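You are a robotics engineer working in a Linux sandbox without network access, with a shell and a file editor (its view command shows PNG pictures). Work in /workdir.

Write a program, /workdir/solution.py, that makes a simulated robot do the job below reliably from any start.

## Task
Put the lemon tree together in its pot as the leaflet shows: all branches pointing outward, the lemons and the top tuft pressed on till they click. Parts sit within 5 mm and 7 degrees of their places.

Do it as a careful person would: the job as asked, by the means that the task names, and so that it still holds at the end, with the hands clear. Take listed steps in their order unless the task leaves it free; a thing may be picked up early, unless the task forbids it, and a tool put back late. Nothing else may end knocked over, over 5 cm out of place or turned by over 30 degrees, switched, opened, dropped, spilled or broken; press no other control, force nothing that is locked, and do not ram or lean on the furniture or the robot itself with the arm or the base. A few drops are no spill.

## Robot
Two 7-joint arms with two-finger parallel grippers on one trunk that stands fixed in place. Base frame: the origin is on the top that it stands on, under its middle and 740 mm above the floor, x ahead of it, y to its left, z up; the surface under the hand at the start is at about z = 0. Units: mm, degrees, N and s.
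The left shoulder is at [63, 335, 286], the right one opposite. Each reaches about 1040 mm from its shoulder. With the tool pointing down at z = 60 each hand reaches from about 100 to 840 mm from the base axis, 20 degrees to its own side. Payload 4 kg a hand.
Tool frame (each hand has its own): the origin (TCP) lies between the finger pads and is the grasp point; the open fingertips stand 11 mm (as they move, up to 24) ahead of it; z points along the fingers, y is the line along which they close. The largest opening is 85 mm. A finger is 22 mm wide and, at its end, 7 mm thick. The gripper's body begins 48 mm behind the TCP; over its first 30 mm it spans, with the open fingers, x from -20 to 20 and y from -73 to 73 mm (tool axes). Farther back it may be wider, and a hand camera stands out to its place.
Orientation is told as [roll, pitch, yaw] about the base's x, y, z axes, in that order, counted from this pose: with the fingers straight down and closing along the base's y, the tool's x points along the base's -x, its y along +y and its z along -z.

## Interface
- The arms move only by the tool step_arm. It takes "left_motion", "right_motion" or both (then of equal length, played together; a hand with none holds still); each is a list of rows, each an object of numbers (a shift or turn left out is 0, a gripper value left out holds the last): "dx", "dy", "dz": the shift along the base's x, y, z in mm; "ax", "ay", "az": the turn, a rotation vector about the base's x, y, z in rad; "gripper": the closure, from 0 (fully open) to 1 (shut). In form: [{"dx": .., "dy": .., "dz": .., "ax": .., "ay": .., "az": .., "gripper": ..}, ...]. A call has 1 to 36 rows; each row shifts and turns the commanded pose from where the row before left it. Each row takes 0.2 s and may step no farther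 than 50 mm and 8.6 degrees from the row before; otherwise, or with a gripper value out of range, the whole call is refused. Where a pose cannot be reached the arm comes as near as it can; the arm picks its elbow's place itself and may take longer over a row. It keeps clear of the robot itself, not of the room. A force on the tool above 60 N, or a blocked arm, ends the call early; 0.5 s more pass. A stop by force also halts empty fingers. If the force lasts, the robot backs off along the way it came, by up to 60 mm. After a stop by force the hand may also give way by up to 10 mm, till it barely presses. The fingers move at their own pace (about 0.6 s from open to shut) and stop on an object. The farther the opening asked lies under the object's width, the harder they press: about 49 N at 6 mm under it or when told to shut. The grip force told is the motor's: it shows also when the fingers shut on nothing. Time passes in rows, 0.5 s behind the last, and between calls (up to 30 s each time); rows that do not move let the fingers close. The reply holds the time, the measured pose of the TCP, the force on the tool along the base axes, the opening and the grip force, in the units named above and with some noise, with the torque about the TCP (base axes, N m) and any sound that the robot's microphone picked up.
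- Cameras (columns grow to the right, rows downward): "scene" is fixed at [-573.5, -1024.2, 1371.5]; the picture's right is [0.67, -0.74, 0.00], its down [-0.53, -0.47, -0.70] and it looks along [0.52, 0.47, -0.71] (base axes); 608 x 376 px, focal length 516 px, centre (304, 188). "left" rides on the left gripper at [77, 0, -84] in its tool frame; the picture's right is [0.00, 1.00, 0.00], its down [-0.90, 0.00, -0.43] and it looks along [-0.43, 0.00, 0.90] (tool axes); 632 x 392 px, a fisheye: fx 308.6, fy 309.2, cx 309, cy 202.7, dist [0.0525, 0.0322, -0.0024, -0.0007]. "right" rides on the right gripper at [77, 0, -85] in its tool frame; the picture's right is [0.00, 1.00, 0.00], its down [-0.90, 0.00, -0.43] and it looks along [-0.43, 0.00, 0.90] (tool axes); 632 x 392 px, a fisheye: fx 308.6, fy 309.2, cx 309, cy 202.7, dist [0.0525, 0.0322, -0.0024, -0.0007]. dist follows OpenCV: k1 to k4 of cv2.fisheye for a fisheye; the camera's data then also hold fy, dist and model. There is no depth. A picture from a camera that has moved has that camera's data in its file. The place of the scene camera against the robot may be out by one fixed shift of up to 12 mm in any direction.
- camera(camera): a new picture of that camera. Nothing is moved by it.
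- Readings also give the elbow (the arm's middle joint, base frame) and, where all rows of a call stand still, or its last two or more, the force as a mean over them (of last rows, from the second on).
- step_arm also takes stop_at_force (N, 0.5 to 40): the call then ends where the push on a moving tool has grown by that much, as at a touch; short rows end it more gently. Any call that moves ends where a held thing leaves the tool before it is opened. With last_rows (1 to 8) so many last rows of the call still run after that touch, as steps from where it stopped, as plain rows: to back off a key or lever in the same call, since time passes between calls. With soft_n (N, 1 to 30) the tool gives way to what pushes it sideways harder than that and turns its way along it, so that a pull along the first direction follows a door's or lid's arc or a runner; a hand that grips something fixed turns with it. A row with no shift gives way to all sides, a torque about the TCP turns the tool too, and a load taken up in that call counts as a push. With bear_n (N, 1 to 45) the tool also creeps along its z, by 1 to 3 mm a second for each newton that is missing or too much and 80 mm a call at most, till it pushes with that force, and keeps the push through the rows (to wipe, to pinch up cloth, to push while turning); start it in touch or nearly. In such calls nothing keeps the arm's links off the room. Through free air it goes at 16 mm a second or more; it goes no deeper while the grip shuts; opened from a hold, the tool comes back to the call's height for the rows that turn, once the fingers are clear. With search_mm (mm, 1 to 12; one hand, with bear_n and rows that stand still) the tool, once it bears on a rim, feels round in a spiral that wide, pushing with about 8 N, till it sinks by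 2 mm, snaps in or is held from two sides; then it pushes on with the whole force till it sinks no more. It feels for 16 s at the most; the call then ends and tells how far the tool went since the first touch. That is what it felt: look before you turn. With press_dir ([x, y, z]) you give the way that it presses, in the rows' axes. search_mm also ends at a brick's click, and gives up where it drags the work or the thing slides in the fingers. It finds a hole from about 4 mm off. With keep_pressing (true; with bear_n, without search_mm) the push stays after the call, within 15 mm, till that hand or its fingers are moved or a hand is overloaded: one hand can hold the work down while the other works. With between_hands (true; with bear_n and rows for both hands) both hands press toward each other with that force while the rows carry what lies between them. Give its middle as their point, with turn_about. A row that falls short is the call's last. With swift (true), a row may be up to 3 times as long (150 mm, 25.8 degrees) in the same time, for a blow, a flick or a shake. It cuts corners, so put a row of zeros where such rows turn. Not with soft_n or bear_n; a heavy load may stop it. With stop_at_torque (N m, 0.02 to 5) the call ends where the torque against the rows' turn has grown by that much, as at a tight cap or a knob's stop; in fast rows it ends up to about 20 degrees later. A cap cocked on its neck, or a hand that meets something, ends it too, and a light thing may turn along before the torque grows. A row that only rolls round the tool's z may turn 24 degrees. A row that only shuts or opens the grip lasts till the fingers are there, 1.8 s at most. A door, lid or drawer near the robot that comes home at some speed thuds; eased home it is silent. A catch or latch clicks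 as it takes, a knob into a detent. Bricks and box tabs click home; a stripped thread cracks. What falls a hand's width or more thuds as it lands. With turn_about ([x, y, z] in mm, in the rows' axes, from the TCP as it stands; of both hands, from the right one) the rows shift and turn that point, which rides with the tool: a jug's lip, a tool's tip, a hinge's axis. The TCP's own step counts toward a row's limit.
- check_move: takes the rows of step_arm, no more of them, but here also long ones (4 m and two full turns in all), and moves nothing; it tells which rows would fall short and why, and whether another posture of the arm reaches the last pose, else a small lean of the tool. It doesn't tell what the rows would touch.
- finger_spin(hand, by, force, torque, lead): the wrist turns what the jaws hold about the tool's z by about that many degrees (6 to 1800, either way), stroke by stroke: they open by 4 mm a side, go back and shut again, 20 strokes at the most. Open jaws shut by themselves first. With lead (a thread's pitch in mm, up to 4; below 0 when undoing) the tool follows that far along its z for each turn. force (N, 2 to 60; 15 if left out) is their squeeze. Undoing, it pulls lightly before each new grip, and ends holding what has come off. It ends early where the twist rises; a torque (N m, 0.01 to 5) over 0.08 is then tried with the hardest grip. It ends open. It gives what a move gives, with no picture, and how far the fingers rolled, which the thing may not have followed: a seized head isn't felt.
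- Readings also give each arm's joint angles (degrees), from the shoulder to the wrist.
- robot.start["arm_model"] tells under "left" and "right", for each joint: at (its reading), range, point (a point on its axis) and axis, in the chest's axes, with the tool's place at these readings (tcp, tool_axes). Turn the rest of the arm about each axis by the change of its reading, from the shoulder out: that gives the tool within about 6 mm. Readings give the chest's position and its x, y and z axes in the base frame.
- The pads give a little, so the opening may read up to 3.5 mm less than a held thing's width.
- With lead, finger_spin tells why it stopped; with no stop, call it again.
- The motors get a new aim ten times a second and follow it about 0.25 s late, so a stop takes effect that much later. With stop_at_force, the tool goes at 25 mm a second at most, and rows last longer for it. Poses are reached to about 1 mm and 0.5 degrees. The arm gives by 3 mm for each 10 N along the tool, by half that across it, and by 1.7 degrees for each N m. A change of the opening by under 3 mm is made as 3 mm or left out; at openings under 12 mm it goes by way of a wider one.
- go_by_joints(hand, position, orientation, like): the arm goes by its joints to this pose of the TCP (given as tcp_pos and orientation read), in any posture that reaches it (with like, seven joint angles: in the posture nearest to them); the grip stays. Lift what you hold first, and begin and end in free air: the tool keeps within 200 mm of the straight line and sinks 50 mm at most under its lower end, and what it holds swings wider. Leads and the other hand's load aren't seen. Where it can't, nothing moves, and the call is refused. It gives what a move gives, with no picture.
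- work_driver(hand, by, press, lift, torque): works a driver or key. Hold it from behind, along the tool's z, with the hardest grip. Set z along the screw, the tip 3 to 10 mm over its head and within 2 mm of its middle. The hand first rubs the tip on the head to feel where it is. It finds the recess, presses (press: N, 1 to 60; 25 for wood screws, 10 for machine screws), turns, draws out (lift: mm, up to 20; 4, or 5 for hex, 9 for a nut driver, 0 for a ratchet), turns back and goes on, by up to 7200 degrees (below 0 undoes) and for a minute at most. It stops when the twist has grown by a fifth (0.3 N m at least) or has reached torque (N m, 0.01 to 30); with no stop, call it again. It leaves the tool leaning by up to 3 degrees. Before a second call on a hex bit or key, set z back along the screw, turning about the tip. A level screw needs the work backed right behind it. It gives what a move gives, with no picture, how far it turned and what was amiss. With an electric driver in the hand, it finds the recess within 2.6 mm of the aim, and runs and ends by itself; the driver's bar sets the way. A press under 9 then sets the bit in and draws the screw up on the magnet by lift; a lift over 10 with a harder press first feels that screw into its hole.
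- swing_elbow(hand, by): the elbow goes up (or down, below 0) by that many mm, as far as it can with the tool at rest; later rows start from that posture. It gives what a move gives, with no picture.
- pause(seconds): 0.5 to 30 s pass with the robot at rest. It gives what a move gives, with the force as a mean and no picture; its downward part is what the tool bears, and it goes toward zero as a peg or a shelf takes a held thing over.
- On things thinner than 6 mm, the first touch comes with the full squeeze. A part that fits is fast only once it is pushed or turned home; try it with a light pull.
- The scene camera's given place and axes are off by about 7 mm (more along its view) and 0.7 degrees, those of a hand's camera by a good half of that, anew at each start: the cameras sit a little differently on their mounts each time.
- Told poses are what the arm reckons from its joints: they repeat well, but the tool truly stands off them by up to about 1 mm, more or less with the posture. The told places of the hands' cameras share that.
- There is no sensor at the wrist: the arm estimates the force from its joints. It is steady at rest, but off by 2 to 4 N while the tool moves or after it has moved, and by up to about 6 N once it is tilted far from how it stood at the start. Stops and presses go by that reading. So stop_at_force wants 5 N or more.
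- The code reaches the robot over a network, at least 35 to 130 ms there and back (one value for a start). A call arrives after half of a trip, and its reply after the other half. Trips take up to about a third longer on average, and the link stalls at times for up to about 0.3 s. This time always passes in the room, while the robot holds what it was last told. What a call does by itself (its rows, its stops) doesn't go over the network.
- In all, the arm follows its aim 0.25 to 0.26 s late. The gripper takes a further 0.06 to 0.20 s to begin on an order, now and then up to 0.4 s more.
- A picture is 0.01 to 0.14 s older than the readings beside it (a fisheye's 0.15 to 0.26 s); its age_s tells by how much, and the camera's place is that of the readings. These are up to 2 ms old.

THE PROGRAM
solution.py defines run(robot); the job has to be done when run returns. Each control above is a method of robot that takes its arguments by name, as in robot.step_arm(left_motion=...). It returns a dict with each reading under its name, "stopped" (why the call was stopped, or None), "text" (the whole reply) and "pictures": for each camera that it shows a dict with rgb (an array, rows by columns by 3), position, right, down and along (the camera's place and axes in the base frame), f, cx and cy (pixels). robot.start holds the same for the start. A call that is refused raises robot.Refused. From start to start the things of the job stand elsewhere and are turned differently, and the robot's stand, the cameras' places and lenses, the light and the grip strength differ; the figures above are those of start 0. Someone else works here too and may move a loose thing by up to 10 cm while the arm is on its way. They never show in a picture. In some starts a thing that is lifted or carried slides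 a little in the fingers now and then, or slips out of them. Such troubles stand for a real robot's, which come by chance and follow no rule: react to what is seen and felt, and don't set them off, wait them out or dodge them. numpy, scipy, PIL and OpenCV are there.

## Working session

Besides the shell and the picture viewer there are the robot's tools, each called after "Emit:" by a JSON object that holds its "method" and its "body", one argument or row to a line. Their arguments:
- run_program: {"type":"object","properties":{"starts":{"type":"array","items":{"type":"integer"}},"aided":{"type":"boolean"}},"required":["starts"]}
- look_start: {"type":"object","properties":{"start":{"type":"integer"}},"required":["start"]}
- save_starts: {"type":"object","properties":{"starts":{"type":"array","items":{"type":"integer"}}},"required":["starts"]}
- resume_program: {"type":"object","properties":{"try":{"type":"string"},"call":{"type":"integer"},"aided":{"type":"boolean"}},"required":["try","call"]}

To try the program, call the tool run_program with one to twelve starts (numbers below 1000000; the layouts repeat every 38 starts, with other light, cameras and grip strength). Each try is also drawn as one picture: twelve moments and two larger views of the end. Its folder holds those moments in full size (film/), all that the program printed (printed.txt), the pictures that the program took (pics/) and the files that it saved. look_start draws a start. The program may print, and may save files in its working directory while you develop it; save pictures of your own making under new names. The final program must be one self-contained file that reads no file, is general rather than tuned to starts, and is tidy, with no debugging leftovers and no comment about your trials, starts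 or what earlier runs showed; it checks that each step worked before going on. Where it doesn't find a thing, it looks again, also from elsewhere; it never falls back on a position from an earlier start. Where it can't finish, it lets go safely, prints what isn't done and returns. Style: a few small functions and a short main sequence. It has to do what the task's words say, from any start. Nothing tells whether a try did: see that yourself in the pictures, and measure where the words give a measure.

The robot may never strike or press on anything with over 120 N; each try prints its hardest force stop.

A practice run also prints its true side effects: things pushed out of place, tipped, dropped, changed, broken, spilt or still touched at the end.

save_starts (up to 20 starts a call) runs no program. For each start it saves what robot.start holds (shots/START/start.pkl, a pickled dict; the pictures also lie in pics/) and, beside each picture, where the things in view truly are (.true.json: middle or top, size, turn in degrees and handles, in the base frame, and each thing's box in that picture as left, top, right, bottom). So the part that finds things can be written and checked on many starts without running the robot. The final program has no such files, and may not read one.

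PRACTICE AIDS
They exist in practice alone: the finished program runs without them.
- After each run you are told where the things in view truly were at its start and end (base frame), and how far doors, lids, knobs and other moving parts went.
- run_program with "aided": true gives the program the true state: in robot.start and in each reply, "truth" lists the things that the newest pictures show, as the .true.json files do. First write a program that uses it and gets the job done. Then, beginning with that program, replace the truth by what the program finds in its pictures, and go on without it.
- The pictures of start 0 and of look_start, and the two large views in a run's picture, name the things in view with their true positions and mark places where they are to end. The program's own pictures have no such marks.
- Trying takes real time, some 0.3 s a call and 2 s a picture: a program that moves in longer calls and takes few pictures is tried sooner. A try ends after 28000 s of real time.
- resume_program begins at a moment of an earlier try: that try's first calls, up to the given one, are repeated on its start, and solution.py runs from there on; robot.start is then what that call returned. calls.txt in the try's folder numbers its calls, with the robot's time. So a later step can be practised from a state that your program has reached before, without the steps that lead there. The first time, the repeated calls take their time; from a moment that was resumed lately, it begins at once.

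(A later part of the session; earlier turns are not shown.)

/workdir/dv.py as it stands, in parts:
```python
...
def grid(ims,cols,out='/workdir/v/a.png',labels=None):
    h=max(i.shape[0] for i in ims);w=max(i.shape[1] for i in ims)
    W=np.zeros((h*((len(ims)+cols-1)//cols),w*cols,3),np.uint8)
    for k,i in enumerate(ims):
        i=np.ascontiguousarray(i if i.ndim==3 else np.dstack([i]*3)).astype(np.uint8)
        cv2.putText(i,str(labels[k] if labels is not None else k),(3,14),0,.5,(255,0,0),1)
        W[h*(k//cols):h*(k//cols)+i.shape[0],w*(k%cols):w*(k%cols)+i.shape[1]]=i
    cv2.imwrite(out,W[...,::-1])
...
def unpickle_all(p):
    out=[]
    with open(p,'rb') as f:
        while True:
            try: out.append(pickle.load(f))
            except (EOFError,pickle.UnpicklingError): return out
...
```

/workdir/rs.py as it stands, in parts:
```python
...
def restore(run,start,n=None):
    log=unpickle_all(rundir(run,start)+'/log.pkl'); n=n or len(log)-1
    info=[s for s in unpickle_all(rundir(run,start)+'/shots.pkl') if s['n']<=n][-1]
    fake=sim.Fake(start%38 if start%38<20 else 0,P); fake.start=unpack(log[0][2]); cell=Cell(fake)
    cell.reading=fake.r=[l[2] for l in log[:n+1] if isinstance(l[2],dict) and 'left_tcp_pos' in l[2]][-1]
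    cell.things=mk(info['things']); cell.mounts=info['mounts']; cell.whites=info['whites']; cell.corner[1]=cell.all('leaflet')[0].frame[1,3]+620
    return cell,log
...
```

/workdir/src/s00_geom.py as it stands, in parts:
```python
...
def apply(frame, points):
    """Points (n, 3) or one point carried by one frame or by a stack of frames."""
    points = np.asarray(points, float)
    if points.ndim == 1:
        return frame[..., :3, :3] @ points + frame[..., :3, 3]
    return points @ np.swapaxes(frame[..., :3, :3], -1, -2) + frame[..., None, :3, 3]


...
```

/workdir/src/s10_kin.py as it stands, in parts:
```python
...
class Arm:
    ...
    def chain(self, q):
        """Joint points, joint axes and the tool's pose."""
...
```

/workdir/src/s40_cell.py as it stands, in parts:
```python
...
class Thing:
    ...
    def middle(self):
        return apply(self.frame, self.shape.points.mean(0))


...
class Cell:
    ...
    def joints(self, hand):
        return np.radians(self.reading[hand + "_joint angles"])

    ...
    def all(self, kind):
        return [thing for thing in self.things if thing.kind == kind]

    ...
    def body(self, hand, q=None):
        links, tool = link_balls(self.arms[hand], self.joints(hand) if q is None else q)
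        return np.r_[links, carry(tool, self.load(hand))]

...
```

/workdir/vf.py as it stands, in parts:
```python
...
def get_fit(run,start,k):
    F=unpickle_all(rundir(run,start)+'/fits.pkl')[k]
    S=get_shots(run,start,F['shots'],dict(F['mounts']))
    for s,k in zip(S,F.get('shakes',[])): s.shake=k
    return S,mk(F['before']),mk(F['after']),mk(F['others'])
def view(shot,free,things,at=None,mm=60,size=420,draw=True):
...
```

```bash
cd /workdir && cat src/s65_plan.py src/s70_act.py exp/e4.py exp/devlog.py build.py ed.py vf.py rs.py
```

```text
from s60_look import *


# ---------------------------------------------------------------- planning a grasp and a placing

# Where a part may be held: middle, axis, width and cost.
HOLDS = {"thick trunk": [((0, 0, 66.5), Z, 47.5, 0), ((0, 0, 26), Z, 20, 0.5)],
         "thin trunk": [((0, 0, 54.7), Z, 41.6, 0), ((0, 0, 80), Z, 12.2, 1), ((0, 0, 14), Z, 15.3, 1)],
         "branch": [((x, 0, 34), X, 11.2, abs(x - 24) / 20) for x in (16, 24, 34, 44)],
         "sprig": [((14, 0, 41.1), (0.88, 0, 0.47), 10.1, 0.4), ((21, 0, 44.2), (0.93, 0, 0.37), 10.1, 0),
                   ((29, 0, 47.1), (0.95, 0, 0.32), 10.1, 0.3)],
         "lemon": [((0, 0, 29), Z, 44.6, 0)],
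         "tuft": [((0, 0, 16), Z, 15.8, 0)]}
OPENING = 16
PEG_DEPTH = 20
ANY_TURN = turn(Z, np.arange(0, 360, 30))
# What takes a part, the part's frames there, and how deep it goes in.
SEATS = {"thick trunk": ("pot", quarter_turns(POT_SOCKET), 33.5),
         "branch": ("thick trunk", BRANCH_SOCKETS @ shift(-PEG_DEPTH * Z), PEG_DEPTH),
         "lemon": ("branch", LEMON_SEAT @ ANY_TURN, 12.8),
         "thin trunk": ("thick trunk", quarter_turns(THIN_SOCKET), 22),
         "tuft": ("thin trunk", TUFT_SEAT @ ANY_TURN, 14),
         "sprig": ("thin trunk", SPRIG_SOCKETS @ shift(-PEG_DEPTH * Z), PEG_DEPTH)}
HOVER = 11
Goal = collections.namedtuple("Goal", "owner frame cost")
Pick = collections.namedtuple("Pick", "cost part hand grasp width postures")


@functools.cache
def grasps(kind):
    """Tool poses in a part's frame that hold it and touch it nowhere else, with their widths and costs."""
    surface, angles, rows = cKDTree(SHAPES[kind].points), np.arange(0, 360, 15), []
    roll, pitch = (v.ravel() for v in np.meshgrid(angles, angles))
    for (middle, axis, width, cost), (bite, shallow) in itertools.product(HOLDS[kind], ((15, 0), (8, 1))):
        frames = frame_from(axis, Y, middle) @ turn(Z, roll) @ turn(Y, pitch) @ shift((bite - finger_tip(width)) * Z)
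        good = np.ones(len(frames), bool)
        for opening, back, need in ((3, 0, -0.5), (OPENING, 0, 3), (OPENING, 14, 3), (OPENING, 28, 3)):
            balls = carry(frames[good] @ shift(-back * Z), hand_balls(width + opening))
            good[good] = (surface.query(balls[..., :3], distance_upper_bound=25)[0] - balls[..., 3]).min(-1) > need
        skew = np.sin(np.radians(roll)) ** 2 * (kind in ("branch", "sprig"))
        rows.append((frames[good], np.full(good.sum(), width), (cost + shallow + 1.5 * skew)[good]))
    return [np.concatenate(column) for column in zip(*rows)]


def seats(cell, kind):
    """The free places for this kind of part on the tree."""
    host, frames, _ = SEATS[kind]
    taken = [part.frame[:3, 3] for part in cell.all(kind) if part.seated]
    return [Goal(owner, frame, 0) for owner in cell.all(host) if owner.seated or host == "pot" for frame in frames
            if all(np.linalg.norm((owner.frame @ frame)[:3, 3] - place) > 10 for place in taken)]


def goal_pose(goal):
    return goal.owner.frame @ goal.frame if goal.owner else goal.frame


def pick_path(tool):
    """The tool's poses for a pick: waiting above, backed off, gripping, lifted."""
    backed = tool @ shift(-30 * Z)
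    return np.stack([shift(30 * Z) @ backed, backed, tool, shift(55 * Z) @ tool], -3)


def place_path(kind, goal, grasp):
    """The tool's poses for a placing: waiting, hovering, letting go, backed off, away."""
    frame = goal_pose(goal)
    if goal.owner:
        hover = frame @ shift((SEATS[kind][2] + HOVER) * Z)
        waiting = hover @ shift((28, 0, 12) if kind == "sprig" else (0, 0, 30))
    else:
        hover, waiting = shift(20 * Z) @ frame, shift(55 * Z) @ frame
    backed = frame @ grasp @ shift(-30 * Z)
    away = shift(15 * Z) @ backed @ shift(-25 * Z)
    return np.stack([waiting @ grasp, hover @ grasp, frame @ grasp, backed, away], -3)


def path_gap(space, path, width):
    """The least gap around the opened hand along a path."""
    halves = pose(path[1:, :3, :3], (path[1:, :3, 3] + path[:-1, :3, 3]) / 2)
    return space.gap(carry(np.r_[path, halves], hand_balls(width + OPENING)), 10).min()


def crowding(gaps, need=2.5):
    return np.where(gaps > need, 12 / np.maximum(gaps, 1) - 1.2, np.inf)


def rough_costs(cell, hand, tools):
    """What the best posture for each tool pose costs, with a dislike of a hand that lies flat."""
    flat = np.maximum(0, tools[:, 2, 2] + 1) ** 2 * 4
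    return np.concatenate([posture_costs(cell.arms[hand], part)[1].min(1) for part in np.array_split(tools, len(tools) // 1000 + 1)]) + flat


def best_placing(cell, space, hand, kind, grasp, width, goals, need=2.5):
    """The cost, the goal and the postures of the best placing of a part held like this; None if there is none."""
    tools = np.array([goal_pose(goal) for goal in goals]) @ grasp
    rough, best = rough_costs(cell, hand, tools) + [goal.cost for goal in goals], None
    for i in np.argsort(rough)[:min(12, np.isfinite(rough).sum())]:
        if best and best[0] <= rough[i]:
            break
        path = place_path(kind, goals[i], grasp)
        cost = rough[i] + crowding(path_gap(space, path, width), need)
        found = cost < (best[0] if best else np.inf) and clear_posture(cell.arms[hand], space, path, cell.joints(hand))
        if found:
            best = cost, goals[i], found[0]
    return best


def best_pick(cell, part, goals, need=2.5):
    """The best way for either hand to pick a part up so that it can then put it at one of the goals; or None."""
    frames, widths, costs = grasps(part.kind)
    space, tools, best = cell.space("left", [part], alone=True), part.frame @ frames, None
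    costs = np.where(tools[:, 2, 2] < 0.1, costs, np.inf)
    for width in np.unique(widths):
        rows = np.isfinite(costs) & (widths == width)
        costs[rows] += crowding(space.gap(carry(tools[rows], hand_balls(width + OPENING)), 10), need)
    usable = np.flatnonzero(np.isfinite(costs))
    if not len(usable):
        return None
    targets, choices = np.array([goal_pose(goal) for goal in goals]), []
    for hand in HANDS:
        picking = costs[usable] + rough_costs(cell, hand, tools[usable])
        order = np.argsort(picking)[:min(np.isfinite(picking).sum(), max(60, 6000 // len(goals)))]
        if len(order):
            placing = rough_costs(cell, hand, (targets @ frames[usable[order], None]).reshape(-1, 4, 4))
            placing = (placing.reshape(len(order), -1) + [goal.cost for goal in goals]).min(1)
            choices += [(a + b, a, usable[i], hand) for a, b, i in zip(picking[order], placing, order) if np.isfinite(b)]
    for bound, cost, i, hand in sorted(choices)[:150]:
        if best and best.cost <= bound + 0.3:
            break
        path = pick_path(tools[i])
        found = path_gap(space, path, widths[i]) > need and clear_posture(cell.arms[hand], space, path, cell.joints(hand))
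        placing = found and best_placing(cell, space, hand, part.kind, frames[i], widths[i], goals, need)
        if placing and (not best or cost + placing[0] < best.cost):
            best = Pick(cost + placing[0], part, hand, frames[i], widths[i], found[0])
    return best
from s65_plan import *


# ---------------------------------------------------------------- picking a part up

SURE = 0.66


def marks(thing):
    return apply(thing.frame, scattered(thing.shape.points, 8))


def measure(cell, part, shots):
    """Fits a loose part to these pictures, of which the last has to show it there."""
    fit(shots, {part: loose_play(part)}, cell.things)
    if agreement(shots[-1:], part, cell.things)[0] < SURE:
        part.lost = True
        raise Setback(f"the {part.kind} is not where it was")


def pick_up(cell, pick, shots):
    part, hand = pick.part, pick.hand
    cell.grip(hand, pick.width + OPENING)
    cell.travel(hand, pick.postures)
    planned = part.frame @ pick.grasp
    measure(cell, part, shots + [take(cell, hand)])
    if sum(apart(planned, part.frame @ pick.grasp)) > 8:
        raise Setback(f"the {part.kind} has shifted")
    _, backed, gripping, lifted = pick_path(part.frame @ pick.grasp)
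    cell.glide(hand, backed)
    if cell.glide(hand, gripping, 5, stop_at_force=10):
        raise Setback(f"the hand met something beside the {part.kind}")
    cell.grip(hand, 0)
    if not -4.5 < cell.width(hand) - pick.width < 2.5:
        raise Setback(f"the fingers missed the {part.kind}")
    part.frame, part.hand, part.pinned = inv(cell.tool(hand)) @ part.frame, hand, False
    if cell.glide(hand, lifted, 5, stop_at_force=25):
        raise Setback(f"the {part.kind} is caught")
    fit([take(cell, hand)], {part: play(1.5, 4)}, cell.things, shake=[play(0.1, 0.03)])


# ---------------------------------------------------------------- putting a part in its place

def aim(cell, hand, goal):
    """Brings the held part right over its seat, by what both hands see."""
    part = cell.held(hand)
    rim = goal_pose(goal) @ shift((SEATS[part.kind][2] if part.kind in ("branch", "sprig") else 0) * Z)
    points = apply(rim, np.r_[ring(9, 3) + 4 * Z, ring(9, 3) + 16 * Z])
    shots, hands = [take(cell, hand)], [hand]
    with contextlib.suppress(NoWay):
        shots.append(look(cell, [other(hand)], points, 165, across_from(shots, points.mean(0), 30)))
        hands.append(other(hand))
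    for _ in range(3):
        shake = [play(0.1, 0.03) if shot.hand == hand else play(1, 0.15) for shot in shots]
        fit(shots, {part: play(1.5, 3), goal.owner: play(1.5, (0.3, 0.3, 2) if goal.owner.kind == "pot" else 2)}, cell.things, 4, shake)
        hover = place_path(part.kind, goal, inv(part.frame))[1]
        if sum(apart(hover @ part.frame, part.placed(cell.tools()))) < 1.5:
            break
        cell.glide(hand, hover, 4)
        shots += [take(cell, each) for each in hands]
    return shots
def descend(cell, hand, goal, limit):
    part = cell.held(hand); axis = goal_pose(goal)[:3, 2]; seat = goal_pose(goal)
    for _ in range(2): cell.glide(hand, seat @ shift((SEATS[part.kind][2] + 3) * Z) @ inv(part.frame), 4)
    f0 = np.array(cell.reading[hand + '_contact_force'])
    for k in range(26):
        here = part.placed(cell.tools()); off = apply(inv(seat), here[:3, 3]); f = np.array(cell.reading[hand + '_contact_force']) - f0
        heard = [l for l in cell.reading['text'].split('\n') if 'sound' in l.lower() or 'click' in l.lower() or 'hear' in l.lower()]
        note('    off', off, 'ang', round(float(apart(seat, here)[1]), 1), 'F', f, 'w', cell.width(hand), heard)
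        if f[2] > limit or off[2] < -9 or (any('click' in l for l in heard) and f[2] > 6): break
        step = 1.5 if f[2] > 5 else 8 if off[2] > 17 else 3
        if part.kind in ('lemon', 'tuft') and f[2] > 5 and k % 2: take(cell, other(hand))
        cell.rows(hand, [dict(zip(('dx', 'dy', 'dz'), (-axis * step / 2).tolist()))] * 2 + [{}] * 2, stop_at_force=20)
    return off

def one(cell, kind):
    goals = seats(cell, kind)
    if not goals: raise Setback('no seat')
    picks = [p for p in (best_pick(cell, part, goals) for part in cell.all(kind) if not part.seated and not part.lost) if p]
    if not picks: raise Setback('no plan for ' + kind)
    part = min(picks, key=lambda p: p.cost).part
    note('==', kind, part.middle())
    shots = [look(cell, HANDS, marks(part), 175, near_to(part.frame[:3, 2] + Z, 20))] if 'trunk' in kind else []
    shots = look_around(cell, marks(part), 175, 2 - len(shots), shots)
    measure(cell, part, shots)
    if 'trunk' in kind: best_turn(shots, part, cell.things, range(-45, 45, 15), play(1, 6), 3)
    pick = best_pick(cell, part, goals)
    if not pick: raise Setback('no plan now')
    hand = pick.hand; note('pick', hand, round(pick.cost, 1), pick.width, 'tool z', (part.frame @ pick.grasp)[:3, 2])
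    pick_up(cell, pick, shots); note('held', cell.width(hand), cell.reading[hand + '_contact_force'])
    _, goal, postures = best_placing(cell, cell.space(hand, alone=True), hand, kind, inv(part.frame), pick.width, goals, 0.5)
    cell.travel(hand, postures); cell.ahead[hand] = list(postures[1:])
    note('tool z', cell.tool(hand)[:3, 2])
    cell.glide(hand, place_path(kind, goal, inv(part.frame))[1], 5, stop_at_force=8)
    aim(cell, hand, goal)
    descend(cell, hand, goal, 45 if kind in ('lemon', 'tuft') else 9)
    take(cell, other(hand))
    note('joints', np.degrees(cell.joints(hand) - postures[2]).round())
    cell.let_go(hand); part.seated = True
    cell.grip(hand, pick.width + OPENING)
    tool = cell.tool(hand)
    cell.glide(hand, tool @ shift(-30 * Z), 5, stop_at_force=10); cell.glide(hand, shift(15 * Z) @ tool @ shift(-55 * Z), 10); cell.ahead[hand] = []; cell.grip(hand, 85)
    shots = [take(cell, hand), take(cell, other(hand))]
    fit(shots, {part: play(2, 3), goal.owner: play(1.5, 2)}, cell.things, 4, [play(1, .15)] * 2)
    rel = inv(goal_pose(goal)) @ part.frame
    note(resource.getrusage(resource.RUSAGE_SELF).ru_maxrss // 1000, 'MB seat', rel[:3, 3], np.degrees(rotvec(rel[:3, :3])), [(t['name'], t['centre'], t['yaw'], t['tilt']) for t in cell.robot.truth or [] if np.hypot(*(np.array(t['centre']) - part.middle())[:2]) < 30])

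def run(robot):
    cell = Cell(Logged(robot))
    try:
        get_to_know(cell); note('known', len(cell.things), resource.getrusage(resource.RUSAGE_SELF).ru_maxrss // 1000, 'MB')
        for kind in ['thick trunk', 'branch', 'lemon', 'thin trunk', 'tuft', 'sprig']:
            try: one(cell, kind)
            except Setback as e:
                note('SETBACK', e)
                if any(cell.held(h) for h in HANDS): break
    except Exception:
        note(traceback.format_exc()); print('crashed')
# ---- development wrapper: logs every call and shot
import pickle, time, traceback, os, builtins, resource
np.set_printoptions(precision=2, suppress=True, linewidth=170)
def _pack(r):
    r = dict(r)
    if r.get('pictures'):
        r['pictures'] = {k: dict(p, rgb=cv2.imencode('.png', np.asarray(p['rgb']))[1]) for k, p in r['pictures'].items()}
    return r
DEV = {}
class Logged:
    def __init__(s, robot):
        s._r, s.start, s.Refused, s.n, s.t = robot, robot.start, robot.Refused, 0, 0
        s.f = open('log.pkl', 'wb'); pickle.dump(('start', {}, _pack(robot.start)), s.f); s.truth = robot.start.get('truth'); s.w0 = time.time(); s.wait = 0
        DEV['robot'] = s
    def __getattr__(s, name):
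        def call(**kw):
            s.n += 1; w = time.time()
            try: r = getattr(s._r, name)(**kw)
            except s.Refused as e:
                pickle.dump((name, kw, str(e)), s.f); s.f.flush(); note('REFUSED', name, e); raise
            s.wait += time.time() - w; s.t = r.get('t', s.t)
            pickle.dump((name, kw, _pack(r)), s.f); s.f.flush()
            if r.get('truth'): s.truth = r['truth']
            if r.get('stopped'): note('  stopped', name, r['stopped'])
            return r
        return call
def _state(things): return [(t.kind, t.frame, t.hand, t.seated) for t in things]
_snap = Cell.snap
def _logged_snap(cell, hand):
    DEV['cell'] = cell
    shot = _snap(cell, hand); shot.n = cell.robot.n
    with open('shots.pkl', 'ab') as f:
        pickle.dump(dict(n=shot.n, hand=hand, tools=shot.tools, widths={h: cell.width(h) for h in HANDS}, mounts=dict(cell.mounts), truth=cell.robot.truth, whites=dict(cell.whites),
                         things=_state(cell.things), joints={h: cell.joints(h) for h in HANDS}), f)
    return shot
Cell.snap = _logged_snap
def note(*a):
    r = DEV['robot']
    with open('notes.txt', 'a') as f: builtins.print(f"[{r.n} t={r.t:.0f} r={time.time()-r.w0:.0f} c={time.process_time():.0f}]", *a, file=f)
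_fit = fit
def fit(shots, free, things, *a, **k):
    import sys
    caller = sys._getframe(1).f_code.co_name
    members = [t for g in free for t in (g if isinstance(g, tuple) else (g,))]
    before = _state(members); _fit(shots, free, things, *a, **k)
    if caller not in ('find_parts', 'best_turn'):
        DEV['fits'] = DEV.get('fits', -1) + 1
        with open('fits.pkl', 'ab') as f:
            pickle.dump(dict(caller=caller, shots=[s.n for s in shots], shakes=[s.shake for s in shots], before=before, after=_state(members), others=_state([t for t in things if t not in members]), mounts=dict(shots[0].mounts)), f)
        note(f"  fit{DEV['fits']} {caller}", *[f"{t.kind} {apart(b[1], t.frame)[0]:.1f}mm {apart(b[1], t.frame)[1]:.1f}d ag=" + '/'.join(f'{agreement([s], t, things)[0]:.2f}' for s in shots[-3:]) for b, t in list(zip(before, members))[:2]])
"""build.py [extra files...]: concatenates src/s*.py (+ extras) to solution.py"""
import sys,glob,re
files=sorted(glob.glob('/workdir/src/s*.py'))+sys.argv[1:]
out=[]
for f in files:
    t=open(f).read()
    t=re.sub(r'^from s\d\d_\w+ import \*\n','',t,flags=re.M)
    out.append(t.strip('\n')+'\n')
open('/workdir/solution.py','w').write('\n\n'.join(out))
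def sub(path, a, b, n=1):
    path = path if '/' in path else __import__('glob').glob(f'/workdir/src/{path}*.py')[0]
    t=open(path).read(); assert a in t, (path, a); open(path,'w').write(t.replace(a,b,n))
"""vf.py RUN START FIT.. : crops around the fitted things in a logged fit's shots"""
from dv import *
from s55_find import *
def mk(rows):
    out=[]
    for k,f,h,s in rows:
        t=Thing(k,f); t.hand=h; t.seated=s; out.append(t)
    return out
def get_shots(run,start,ns,mounts):
    log=unpickle_all(rundir(run,start)+'/log.pkl'); info={s['n']:s for s in unpickle_all(rundir(run,start)+'/shots.pkl')}
    arms={h:Arm(log[0][2]['arm_model'][h],log[0][2]['chest position']) for h in HANDS}; out=[]
    whites=list(info.values())[-1]['whites']
    for n in ns:
        s=info[n]; body=robot_balls(arms,{h:(s['joints'][h],s['widths'][h]) for h in arms})
        o=Shot(unpack(log[n][2])['pictures'][s['hand']],s['hand'],s['tools'],body,mounts or s['mounts']); o.info=s; o.n=n; paint(o,whites[s['hand']]); out.append(o)
    return out
def get_fit(run,start,k):
    F=unpickle_all(rundir(run,start)+'/fits.pkl')[k]
    S=get_shots(run,start,F['shots'],dict(F['mounts']))
    for s,k in zip(S,F.get('shakes',[])): s.shake=k
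    return S,mk(F['before']),mk(F['after']),mk(F['others'])
def view(shot,free,things,at=None,mm=60,size=420,draw=True):
    at=apply(free[0].placed(shot.tools),free[0].shape.points.mean(0)) if at is None else at
    c,d=shot.project(np.array(at,float)); r=mm*shot.focal[0]/d; sc=size/2/r
    im=crop(np.clip(255*(np.asarray(shot.rgb,np.float32)/255)**.7,0,255).astype(np.uint8),c,(r,r),sc); im=cv2.resize(im,(size,size))
    depth=depth_map(shot,{*free,*things})
    for t in free if draw else []:
        if not len(t.shape.edges): continue
        P,N,L,C=outline(shot,t.shape,t.placed(shot.tools),shot.camera,depth)
        for u,k in zip((shot.project(P)[0]-c+r)*sc,C):
            cv2.circle(im,tuple(np.round(u*16).astype(int)),14,[(0,255,255),(255,0,255),(0,0,255),(0,0,255),0,(255,255,0)][k],-1,cv2.LINE_AA,4)
    return im
if __name__=='__main__':
    run,start=map(int,sys.argv[1:3]); ims=[]; labs=[]
    mm=float(next((a[3:] for a in sys.argv if a.startswith('mm=')),65))
    for k in [int(a) for a in sys.argv[3:] if '=' not in a]:
        S,b,a,o=get_fit(run,start,k)
        for s in S[-4:]: ims.append(view(s,a,o,mm=mm)); labs.append(f'fit{k} n{s.n} {s.hand}')
    grid(ims,min(len(ims),4 if len(ims)!=6 else 3),labels=labs)
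"""offline restore of a Cell at the end (or at call n) of a run"""
from vf import *
import s65_plan as P, sim, time
from s65_plan import *
def restore(run,start,n=None):
    log=unpickle_all(rundir(run,start)+'/log.pkl'); n=n or len(log)-1
    info=[s for s in unpickle_all(rundir(run,start)+'/shots.pkl') if s['n']<=n][-1]
    fake=sim.Fake(start%38 if start%38<20 else 0,P); fake.start=unpack(log[0][2]); cell=Cell(fake)
    cell.reading=fake.r=[l[2] for l in log[:n+1] if isinstance(l[2],dict) and 'left_tcp_pos' in l[2]][-1]
    cell.things=mk(info['things']); cell.mounts=info['mounts']; cell.whites=info['whites']; cell.corner[1]=cell.all('leaflet')[0].frame[1,3]+620
    return cell,log
def draw(cell,extra=(),out='/workdir/v/a.png',at=(350,0,150),span=550):
    ims=[]
    B=np.concatenate([POLE]+[column_balls(a) for a in cell.arms.values()]+[cell.body(h) for h in HANDS])
    for u,v in (((0,-1,0),(-1,0,0)),((0,-1,0),(0,0,-1)),((1,0,0),(0,0,-1))):
        im=np.full((560,560,3),255,np.uint8); s=280/span; f=lambda p:(np.stack([(p-at)@u,(p-at)@v],-1)*s+280).astype(int)
        for t in cell.things:
            if not t.hand:
                p=f(apply(t.frame,t.shape.points)); p=p[((p>=0)&(p<560)).all(1)]; im[p[:,1],p[:,0]]=(0,130,0)
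        for balls,c in [(B,(0,0,255))]+[(e,(255,0,0)) for e in extra]:
            for b,p in zip(balls,f(balls[:,:3])): cv2.circle(im,tuple(map(int,p)),max(1,int(b[3]*s)),c,1)
        ims.append(im)
    grid(ims,3,out)
```

View /workdir/start0/pics/000_scene.png

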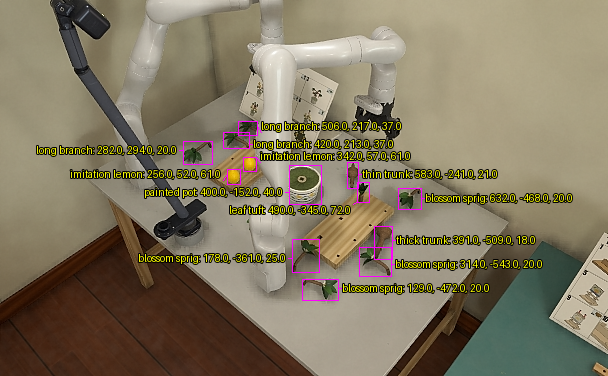

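```bash
cd /workdir && ls runs | tail -20; for d in runs/009_*; do echo $d; grep -A22 "== sprig" $d/notes.txt | cut -c1-190 | grep -v "    off"; done
```

```text
005_start3
005_start4
005_start6
005_start7
005_start9
006_start0
006_start11
006_start7
006_start9
007_start0
007_start11
007_start7
007_start9
008_start0
008_start11
008_start7
008_start9
009_start0
009_start7
009_start9
runs/009_start0
[402 t=581 r=724 c=86] == sprig [ 627.19 -468.56   31.31]
[409 t=605 r=742 c=88]   fit31 measure sprig 1.6mm 0.4d ag=0.98/0.89
[409 t=605 r=743 c=89] pick right 0.7 10.1 tool z [ 0.49  0.2  -0.85]
[413 t=613 r=749 c=89]   fit32 measure sprig 0.3mm 0.1d ag=0.98/0.88/0.94
[419 t=621 r=757 c=89]   fit33 pick_up sprig 1.7mm 5.2d ag=0.62
[419 t=621 r=757 c=89] held 7.7 [-0.8, -0.2, -1.1]
[421 t=628 r=767 c=91] tool z [-0.21 -0.07 -0.98]
[428 t=636 r=780 c=92]   fit34 aim sprig 2.5mm 1.6d ag=0.67/0.56 thin trunk 0.8mm 0.9d ag=0.82/0.76
[433 t=639 r=786 c=92]   fit35 aim sprig 1.0mm 2.3d ag=0.57/0.90/0.57 thin trunk 0.3mm 0.3d ag=0.75/0.86/0.73
[438 t=643 r=792 c=92]   fit36 aim sprig 0.3mm 3.7d ag=0.61/0.71/0.58 thin trunk 0.1mm 0.0d ag=0.73/0.84/0.73
[456 t=662 r=823 c=92] joints [ 0.  2.  0. -3. -0.  3. -5.]
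[464 t=670 r=833 c=93]   fit37 one sprig 1.1mm 3.5d ag=0.91/0.81 thin trunk 0.6mm 2.5d ag=0.77/0.69
[464 t=670 r=833 c=93] 316 MB seat [-0.17  0.01  0.68] [ 0.12  1.55 -0.56] [('blossom sprig', [461.0, -180.0, 231.0], -24.0, 5)]
runs/009_start7
[409 t=618 r=728 c=85] == sprig [ 518.13 -201.86   50.83]
[418 t=645 r=748 c=87]   fit34 measure sprig 0.9mm 0.4d ag=0.90/0.90
[418 t=645 r=749 c=88] pick left 0.5 10.1 tool z [ 0.2  -0.17 -0.97]
[423 t=652 r=755 c=89]   fit35 measure sprig 0.2mm 0.0d ag=0.91/0.90/0.94
[429 t=660 r=764 c=89]   fit36 pick_up sprig 3.1mm 5.3d ag=0.72
[429 t=660 r=764 c=89] held 8.2 [0.4, -1.4, -2.4]
[431 t=666 r=774 c=90] tool z [ 0.03 -0.21 -0.98]
[437 t=679 r=791 c=90]   fit37 aim sprig 6.1mm 7.0d ag=0.23/0.62 thin trunk 1.3mm 0.5d ag=0.86/0.76
[442 t=682 r=797 c=91]   fit38 aim sprig 0.4mm 0.5d ag=0.63/0.10/0.57 thin trunk 0.2mm 0.3d ag=0.76/0.84/0.77
[447 t=687 r=805 c=91] joints [ 1. -5.  6.  4. -6. -3.  8.]
[455 t=695 r=813 c=91]   fit39 one sprig 2.8mm 2.2d ag=0.05/0.02 thin trunk 1.1mm 0.9d ag=0.88/0.75
[455 t=695 r=813 c=91] 314 MB seat [ 3.22 -1.87 16.42] [ 0.2  -2.14  0.04] [('blossom sprig', [395.0, 281.0, 27.0], 122.0, 143)]
runs/009_start9
```

```bash
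cd /workdir && cat dv.py; cat t11.py; cat sim.py; cat runs/009_start7/printed.txt | head -60 | cut -c1-250; ls runs/009_start7 | head -30
```

```text
import pickle, numpy as np, cv2, sys
sys.path.insert(0,'/workdir/src')
np.set_printoptions(precision=2,suppress=True,linewidth=170)
def grid(ims,cols,out='/workdir/v/a.png',labels=None):
    h=max(i.shape[0] for i in ims);w=max(i.shape[1] for i in ims)
    W=np.zeros((h*((len(ims)+cols-1)//cols),w*cols,3),np.uint8)
    for k,i in enumerate(ims):
        i=np.ascontiguousarray(i if i.ndim==3 else np.dstack([i]*3)).astype(np.uint8)
        cv2.putText(i,str(labels[k] if labels is not None else k),(3,14),0,.5,(255,0,0),1)
        W[h*(k//cols):h*(k//cols)+i.shape[0],w*(k%cols):w*(k%cols)+i.shape[1]]=i
    cv2.imwrite(out,W[...,::-1])
def crop(rgb,c=(309,203),r=(100,100),sc=2):
    M=np.array([[1/sc,0,c[0]-r[0]],[0,1/sc,c[1]-r[1]]],float)
    return cv2.warpAffine(rgb,M,(int(2*r[0]*sc),int(2*r[1]*sc)),flags=cv2.INTER_CUBIC|cv2.WARP_INVERSE_MAP)
def rectify(shot,T,x,y,sc=5,grid_=10,camera=None):
    """picture drawn on the plane z=0 of frame T; x,y ranges; y up"""
    from s00_geom import apply
    xs=np.arange(x[0],x[1],1/sc); ys=np.arange(y[1],y[0],-1/sc)
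    P=np.stack(np.broadcast_arrays(xs[None],ys[:,None],0),-1)
    px,_=shot.project(P@T[:3,:3].T+T[:3,3],camera)
    im=cv2.remap(shot.rgb,px.astype(np.float32),None,cv2.INTER_CUBIC)
    im=np.clip(255*(np.clip(im,0,255)/255)**.75,0,255).astype(np.uint8)
    if grid_:
        o=im.copy()
        for gx in np.arange(np.ceil(x[0]/grid_)*grid_,x[1],grid_):
            u=int(round((gx-x[0])*sc)); cv2.line(o,(u,0),(u,im.shape[0]),(0,255,255),1); cv2.putText(im,str(int(gx)),(u-8,im.shape[0]-4),0,.35,(255,0,0))
        for gy in np.arange(np.ceil(y[0]/grid_)*grid_,y[1],grid_):
            v=int(round((y[1]-gy)*sc)); cv2.line(o,(0,v),(im.shape[1],v),(0,255,255),1); cv2.putText(im,str(int(gy)),(2,v+4),0,.35,(255,0,0))
        im=(im*.75+o*.25).astype(np.uint8)
    return im
def load(run,mounts=None):
    from s20_view import Shot
    import glob
    S=pickle.load(open(glob.glob(f'/workdir/runs/{run:03d}_*/shots.pkl')[0],'rb'))
    mounts=mounts or {h:np.eye(4) for h in ('left','right')}
    out=[]
    for s in S:
        o=Shot(s['pic'],s['hand'],s['tools'],s['width'],mounts); o.tag=s['tag']; o.truth=s.get('truth'); out.append(o)
    return out
def loadpic(path,mounts):
    import json
    from s20_view import Shot
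    p=json.load(open(path+'.json')); p['rgb']=cv2.imread(path+'.png')[...,::-1].copy()
    return Shot(p,'left' if 'left' in path else 'right',{},{},mounts)

def unpickle_all(p):
    out=[]
    with open(p,'rb') as f:
        while True:
            try: out.append(pickle.load(f))
            except (EOFError,pickle.UnpicklingError): return out
def rundir(run,start):
    return f'/workdir/runs/{run:03d}_start{start}'
def unpack(r):
    if isinstance(r,dict) and r.get('pictures'):
        r=dict(r,pictures={k:dict(p,rgb=cv2.imdecode(p['rgb'],1)) for k,p in r['pictures'].items()})
    return r
def shots_of(run,start,mounts=None):
    from s20_view import Shot
    from s35_body import robot_balls,Arm
    log=unpickle_all(rundir(run,start)+'/log.pkl'); out=[]
    arms={h:Arm(log[0][2]['arm_model'][h],log[0][2]['chest position']) for h in ('left','right')}
    mounts=mounts or {h:np.eye(4) for h in ('left','right')}
    for s in unpickle_all(rundir(run,start)+'/shots.pkl'):
        body=robot_balls(arms,{h:(s['joints'][h],s.get('widths',{}).get(h,85)) for h in arms})
        o=Shot(unpack(log[s['n']][2])['pictures'][s['hand']],s['hand'],s['tools'],body,mounts); o.info=s; out.append(o)
    return out
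def truth_of(shots):
    T={}
    for s in shots:
        for t in s.info['truth'] or []: T[(t['name'],tuple(t['centre']))]=t
    return list(T.values())
from t5 import *
import s65_plan as P, sim
from s65_plan import *
for kind in KIT:
    t0=time.process_time(); print(kind,len(grasps(kind)[0]),round(time.process_time()-t0,1),end='; ')
print()
for k in map(int,sys.argv[1:]):
    cell=Cell(sim.Fake(k,P)); cell.things=[Thing(*r) for r in pickle.load(open(f'tmp/det{k}.pkl','rb'))]; cell.corner[1]=cell.things[0].frame[1,3]+620
    out=[]; t0=time.process_time()
    for kind,n in KIT.items():
        for _ in range(n):
            goals=seats(cell,kind); loose=[p for p in cell.all(kind) if not p.seated]
            picks=[best_pick(cell,p,goals) for p in loose]; ok=[p for p in picks if p]
            if ok:
                b=min(ok,key=lambda p:p.cost); g=best_placing(cell,cell.space('left',[b.part],True),b.hand,kind,b.grasp,b.width,goals)[1]; part=b.part
                tilt=lambda T:round(np.degrees(np.arccos(np.clip(-T[2,2],-1,1))))
                out.append(f'{kind[:4]} {b.hand[0]}{b.cost:.0f}/{tilt(part.frame@b.grasp)}/{tilt(goal_pose(g)@b.grasp)}')
            else: part,g=loose[0],goals[0]; out.append(f'{kind[:4]} NONE{part.middle().round()}')
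            part.frame,part.seated=goal_pose(g),True
    print(k,round(time.process_time()-t0),'s',', '.join(out))
"""dev: kinematic stand-in for the robot, to try planners offline"""
import pickle, numpy as np
class Refused(Exception): pass
class Fake:
    Refused=Refused
    def __init__(s,k,mod):
        import json,glob
        s.m=mod; s.start=pickle.load(open(f'/workdir/shots/{k}/start.pkl','rb'))
        T={}
        for f in glob.glob(f'/workdir/shots/{k}/pics/*.true.json'):
            for t in json.load(open(f))['things']: T[(t['name'],tuple(t['centre']))]=t
        s.start['truth']=list(T.values()); s.r=dict(s.start); s.r['pictures']={}
        s.arms={h:mod.Arm(s.start['arm_model'][h],s.start['chest position']) for h in mod.HANDS}
    def set(s,h,q):
        m=s.m; T=s.arms[h].chain(q)[2]; s.r=dict(s.r)
        s.r[h+'_joint angles']=np.degrees(q).tolist(); s.r[h+'_tcp_pos']=T[:3,3].tolist()
        s.r[h+'_orientation']=m.Rotation.from_matrix(T[:3,:3]@m.DOWN).as_euler('xyz',degrees=True).tolist()
    def go_by_joints(s,hand,position,orientation,like):
        dq=np.abs(np.array(like)-s.r[hand+'_joint angles']).max()
        s.set(hand,np.radians(like)); s.r['t']+=.6+dq/18.5; return s.r
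    def pause(s,seconds): s.r=dict(s.r); s.r['t']+=seconds+.5; return s.r
    def camera(s,camera): return dict(pictures={camera:s.start['pictures'][camera]},truth=s.start['truth'])
calls.txt
film
film.png
fits.pkl
log.pkl
notes.txt
pics
printed.txt
shots.pkl
solution.py
```

```bash
cd /workdir && export OMP_NUM_THREADS=1 OPENBLAS_NUM_THREADS=1 && cat > t20.py <<'E'
from vf import *
ims=[];labs=[]
for st,ks in ((7,(35,36,37)),(0,(32,33,34))):
    for k in ks:
        S,b,a,o=get_fit(9,st,k)
        if k in (35,32):
            ims.append(view(S[-1],a,o,mm=70)); labs.append(f'{st} pre {k}')
        elif k in (36,33):
            ims.append(view(S[-1],b,o,mm=70)); labs.append(f'{st} before {k}')
        else:
            for s in S[-2:]: ims.append(view(s,a[:1],o,mm=70,draw=False)); labs.append(f'{st} {k}')
grid(ims,4,labels=labs)
E
python3 t20.py
```

```text
(no output)
```

View /workdir/v/a.png

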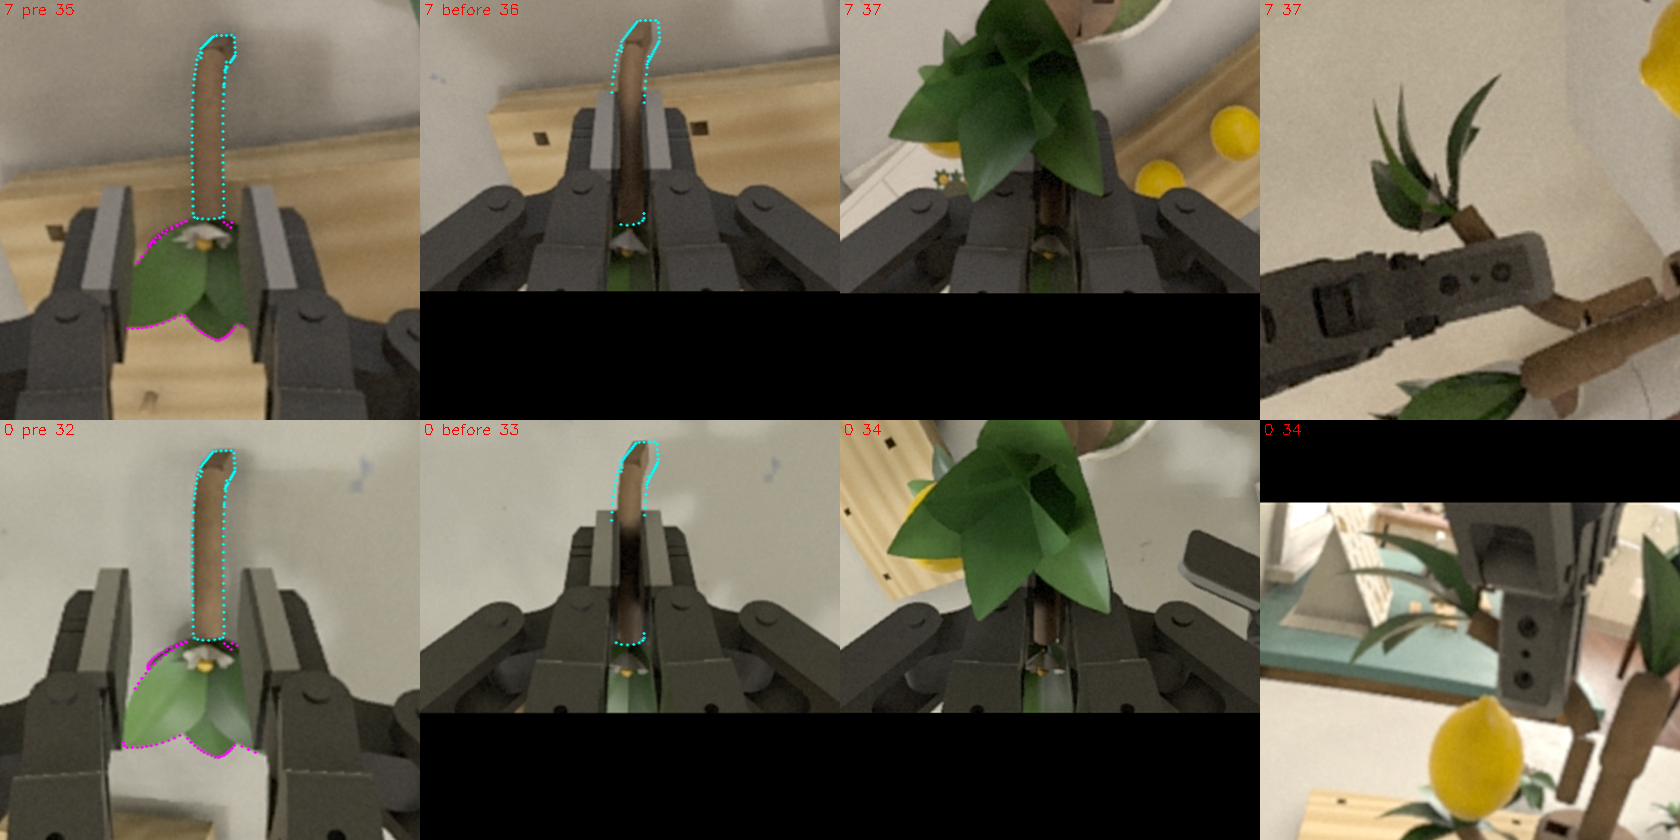

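```bash
cd /workdir && export OMP_NUM_THREADS=1 OPENBLAS_NUM_THREADS=1 && cat > t21.py <<'E'
from dv import *
import glob
for d in sorted(glob.glob('runs/00[6-9]_*')):
    S=unpickle_all(d+'/shots.pkl'); seen={}; out=[]
    for s in S:
        for t in s['truth'] or []:
            c=np.array(t['centre']); L=seen.setdefault(t['name'],[])
            if not any(np.linalg.norm(c-p)<4 for p in L):
                L.append(c)
                if s['n']>75 and c[2]<70: out.append((s['n'],t['name'],c.tolist()))
    print(d,out[:6])
print(S[40]['truth'][:2])
E
python3 t21.py; python3 - <<'E'
import sys; sys.path.insert(0,'/workdir')
from dv import *
log=unpickle_all('/workdir/runs/009_start9/log.pkl')
for n,(name,kw,r) in enumerate(log):
    if isinstance(r,dict) and r.get('truth') and n<135:
        t=[t for t in r['truth'] if t['name']=='thin trunk']
        if t and n>60: print(n,name,t[0]['centre'],t[0]['yaw'],end=' | ')
E
grep -v "    off" runs/009_start9/notes.txt | head -12 | cut -c1-160
```

```text
runs/006_start0 [(76, 'sprig board', [380.0, -385.0, 21.0])]
runs/006_start11 []
runs/006_start7 []
runs/006_start9 [(76, 'sprig board', [330.0, -85.0, 21.0])]
runs/007_start0 []
runs/007_start11 []
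runs/007_start7 []
runs/007_start9 []
runs/008_start0 []
runs/008_start11 []
runs/008_start7 []
runs/008_start9 []
runs/009_start0 [(82, 'sprig board', [380.0, -385.0, 21.0])]
runs/009_start7 [(453, 'blossom sprig', [395.0, 281.0, 27.0])]
runs/009_start9 [(97, 'thin trunk', [212.0, 138.0, 21.0]), (135, 'lemon board', [298.0, 441.0, 21.0])]
[{'name': 'painted pot', 'centre': [388.0, 176.0, 40.0], 'size': [134.0, 131.0, 79.0], 'yaw': -47.0, 'tilt': 0, 'foot_top_z': [0.0, 79.0]}, {'name': 'thick trunk', 'centre': [388.0, 177.0, 96.0], 'size': [48.0, 48.0, 112.0], 'yaw': -137.0, 'tilt': 0, 'foot_top_z': [40.0, 152.0]}]
61 pause [204.0, 121.0, 21.0] -117.0 | 62 camera [204.0, 121.0, 21.0] -117.0 | 63 go_by_joints [204.0, 121.0, 21.0] -117.0 | 64 pause [204.0, 121.0, 21.0] -117.0 | 65 camera [204.0, 121.0, 21.0] -117.0 | 66 go_by_joints [204.0, 121.0, 21.0] -117.0 | 67 go_by_joints [204.0, 121.0, 21.0] -117.0 | 68 pause [204.0, 121.0, 21.0] -117.0 | 69 camera [204.0, 121.0, 21.0] -117.0 | 70 go_by_joints [204.0, 121.0, 21.0] -117.0 | 71 pause [204.0, 121.0, 21.0] -117.0 | 72 camera [204.0, 121.0, 21.0] -117.0 | 73 go_by_joints [204.0, 121.0, 21.0] -117.0 | 74 pause [204.0, 121.0, 21.0] -117.0 | 75 camera [204.0, 121.0, 21.0] -117.0 | 76 go_by_joints [204.0, 121.0, 21.0] -117.0 | 77 pause [204.0, 121.0, 21.0] -117.0 | 78 camera [204.0, 121.0, 21.0] -117.0 | 79 go_by_joints [204.0, 121.0, 21.0] -117.0 | 80 go_by_joints [204.0, 121.0, 21.0] -117.0 | 81 pause [204.0, 121.0, 21.0] -117.0 | 82 camera [204.0, 121.0, 21.0] -117.0 | 83 step_arm [204.0, 121.0, 21.0] -117.0 | 84 go_by_joints [204.0, 121.0, 21.0] -117.0 | 85 pause [204.0, 121.0, 21.0] -117.0 | 86 camera [204.0, 121.0, 21.0] -117.0 | 87 step_arm [204.0, 121.0, 21.0] -117.0 | 88 step_arm [204.0, 121.0, 21.0] -117.0 | 89 step_arm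 [204.0, 121.0, 21.0] -117.0 | 90 step_arm [204.0, 121.0, 21.0] -117.0 | 91 pause [204.0, 121.0, 21.0] -117.0 | 92 camera [204.0, 121.0, 21.0] -117.0 | 93 go_by_joints [212.0, 138.0, 21.0] -116.0 | 94 go_by_joints [212.0, 138.0, 21.0] -116.0 | 95 step_arm [212.0, 138.0, 21.0] -116.0 | 96 pause [212.0, 138.0, 21.0] -116.0 | 97 camera [212.0, 138.0, 21.0] -116.0 | 98 go_by_joints [212.0, 138.0, 21.0] -116.0 | 99 pause [212.0, 138.0, 21.0] -116.0 | 100 camera [212.0, 138.0, 21.0] -116.0 | 101 step_arm [212.0, 138.0, 21.0] -116.0 | 102 step_arm [212.0, 138.0, 21.0] -116.0 | 103 step_arm [212.0, 138.0, 21.0] -116.0 | 104 step_arm [212.0, 138.0, 21.0] -116.0 | 105 step_arm [212.0, 138.0, 21.0] -116.0 | 106 step_arm [212.0, 138.0, 21.0] -116.0 | 107 step_arm [212.0, 138.0, 21.0] -116.0 | 108 step_arm [212.0, 138.0, 21.0] -116.0 | 109 step_arm [212.0, 138.0, 21.0] -116.0 | 110 step_arm [212.0, 138.0, 21.0] -116.0 | 111 step_arm [212.0, 138.0, 21.0] -116.0 | 112 pause [212.0, 138.0, 21.0] -116.0 | 113 camera [212.0, 138.0, 21.0] -116.0 | 114 step_arm [212.0, 138.0, 21.0] -116.0 | 115 step_arm [212.0, 138.0, 21.0] -116.0 | 116 step_arm [212.0, 138.0, 21.0] -116.0 | 117 step_arm [212.0, 138.0, 21.0] -116.0 | 118 pause [212.0, 138.0, 21.0] -116.0 | 119 camera [212.0, 138.0, 21.0] -116.0 | 120 pause [212.0, 138.0, 21.0] -116.0 | 121 camera [212.0, 138.0, 21.0] -116.0 | 122 go_by_joints [212.0, 138.0, 21.0] -116.0 | 123 pause [212.0, 138.0, 21.0] -116.0 | 124 camera [212.0, 138.0, 21.0] -116.0 | 125 go_by_joints [212.0, 138.0, 21.0] -116.0 | 126 go_by_joints [212.0, 138.0, 21.0] -116.0 | 127 go_by_joints [212.0, 138.0, 21.0] -116.0 | 128 pause [212.0, 138.0, 21.0] -116.0 | 129 camera [212.0, 138.0, 21.0] -116.0 | 130 step_arm [212.0, 138.0, 21.0] -116.0 | 131 go_by_joints [212.0, 138.0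, 21.0] -116.0 | 132 go_by_joints [212.0, 138.0, 21.0] -116.0 | 133 go_by_joints [212.0, 138.0, 21.0] -116.0 | 134 pause [212.0, 138.0, 21.0] -116.0 | [56 t=63 r=52 c=3]   fit0 find_racks rack 6.0mm 0.4d ag=0.00/0.00/0.00 rack 5.6mm 0.1d ag=0.94/0.97/0.95
[75 t=106 r=92 c=15]   fit1 calibrate rack 0.9mm 0.0d ag=1.00/0.95/0.95 rack 1.1mm 0.1d ag=0.90/0.83/0.00
[75 t=106 r=94 c=16]   fit2 calibrate rack 0.0mm 0.0d ag=1.00/0.95/0.95 rack 0.0mm 0.0d ag=0.90/0.83/0.00
[75 t=106 r=121 c=35] known 19 274 MB
[75 t=106 r=122 c=37] == thick trunk [115.72 137.16  21.16]
[82 t=142 r=144 c=39]   fit3 measure thick trunk 0.5mm 10.0d ag=0.98/0.97
[82 t=142 r=144 c=40] pick right 2.3 47.5 tool z [ 0.03 -0.06 -1.  ]
[86 t=155 r=153 c=40]   fit4 measure thick trunk 0.3mm 0.1d ag=0.98/0.98/1.00
[92 t=163 r=161 c=40]   fit5 pick_up thick trunk 0.8mm 0.6d ag=0.89
[92 t=163 r=161 c=40] held 47.4 [-0.5, -1.7, -0.7]
[94 t=174 r=174 c=42] tool z [-0.66  0.71 -0.25]
[100 t=184 r=187 c=43]   fit6 aim thick trunk 0.6mm 0.4d ag=0.88/0.98 pot 0.0mm 0.0d ag=0.00/1.00
```

```bash
cd /workdir && export OMP_NUM_THREADS=1 OPENBLAS_NUM_THREADS=1 && cat > t22.py <<'E'
from rs import *
cell,log=restore(9,9,92)
q0=cell.joints('right'); q1=np.radians(log[93][2]['right_joint angles']); print(np.degrees(q0),np.degrees(q1),log[93][1], log[93][2]['text'][:600])
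thin=cell.all('thin trunk')[0]; P=cKDTree(apply(thin.frame,thin.shape.points)); print(thin.middle())
for q in np.linspace(q0,q1,12):
    B=cell.body('right',q); print(cell.arms['right'].chain(q)[2][:3,3], (P.query(B[:,:3])[0]-B[:,3]).min().round(), (B[:,2]-B[:,3]).min().round())
E
python3 t22.py; grep -n -i -A3 "someone\|moved\|nudg" runs/009_start9/calls.txt | head
```

```text
[  99.9   42.2   23.1   90.5  -16.4   54.2 -139.3] [ 24.6  53.8  -1.3  65.1 -67.6  97.4 -57.6] {'hand': 'right', 'position': [410.95427582144225, 151.86369142754597, 305.80089211106707], 'orientation': [-0.386974836203316, -75.2583666984075, 133.42497917303893], 'like': [25.332867675787462, 53.60124616702741, 0.18232411745812319, 65.15056973469437, -68.48350827747633, 97.93141202293334, -57.28829645390757]} t: 172.4
left_tcp_pos: [277.8, 396.2, 441.5]
left_orientation: [0.0, 0.0, 150.0]
left_contact_force: [0.2, 0.2, -0.3]
left_moment: [-0.09, 0.01, -0.02]
left_grip_width: 85.1
left_grasp_force: 0.0
left_joint angles: [-146.5, 14.0, -141.2, 90.8, 8.9, 100.0, 36.1]
left_elbow: [-30.9, 370.1, 695.2]
right_tcp_pos: [411.4, 151.1, 305.4]
right_orientation: [0.2, -75.4, 132.9]
right_contact_force: [-2.5, -5.1, -3.0]
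right_moment: [0.29, 0.24, -1.22]
right_grip_width: 47.4
right_grasp_force: 36.2
right_joint angles: [24.6, 53.8, -1.3, 65.1, -67.6, 97.4, -57.6]
right_elbow: [371.1, -194.0, 534.8]
chest 
[202.28 122.74  21.94]
[103.7  163.43  89.13] 45.0 54.0
[117.96 162.65  87.87] 36.0 50.0
[132.01 164.5   90.45] 30.0 48.0
[147.22 168.81  97.26] 23.0 48.0
[164.94 174.98 108.55] 20.0 51.0
[186.35 182.01 124.45] 19.0 58.0
[212.33 188.5  144.94] 32.0 69.0
[243.39 192.79 169.86] 57.0 84.0
[279.55 193.03 198.88] 91.0 105.0
[320.31 187.34 231.53] 129.0 132.0
[364.6  173.93 267.17] 175.0 164.0
[410.86 151.31 305.06] 229.0 201.0
```

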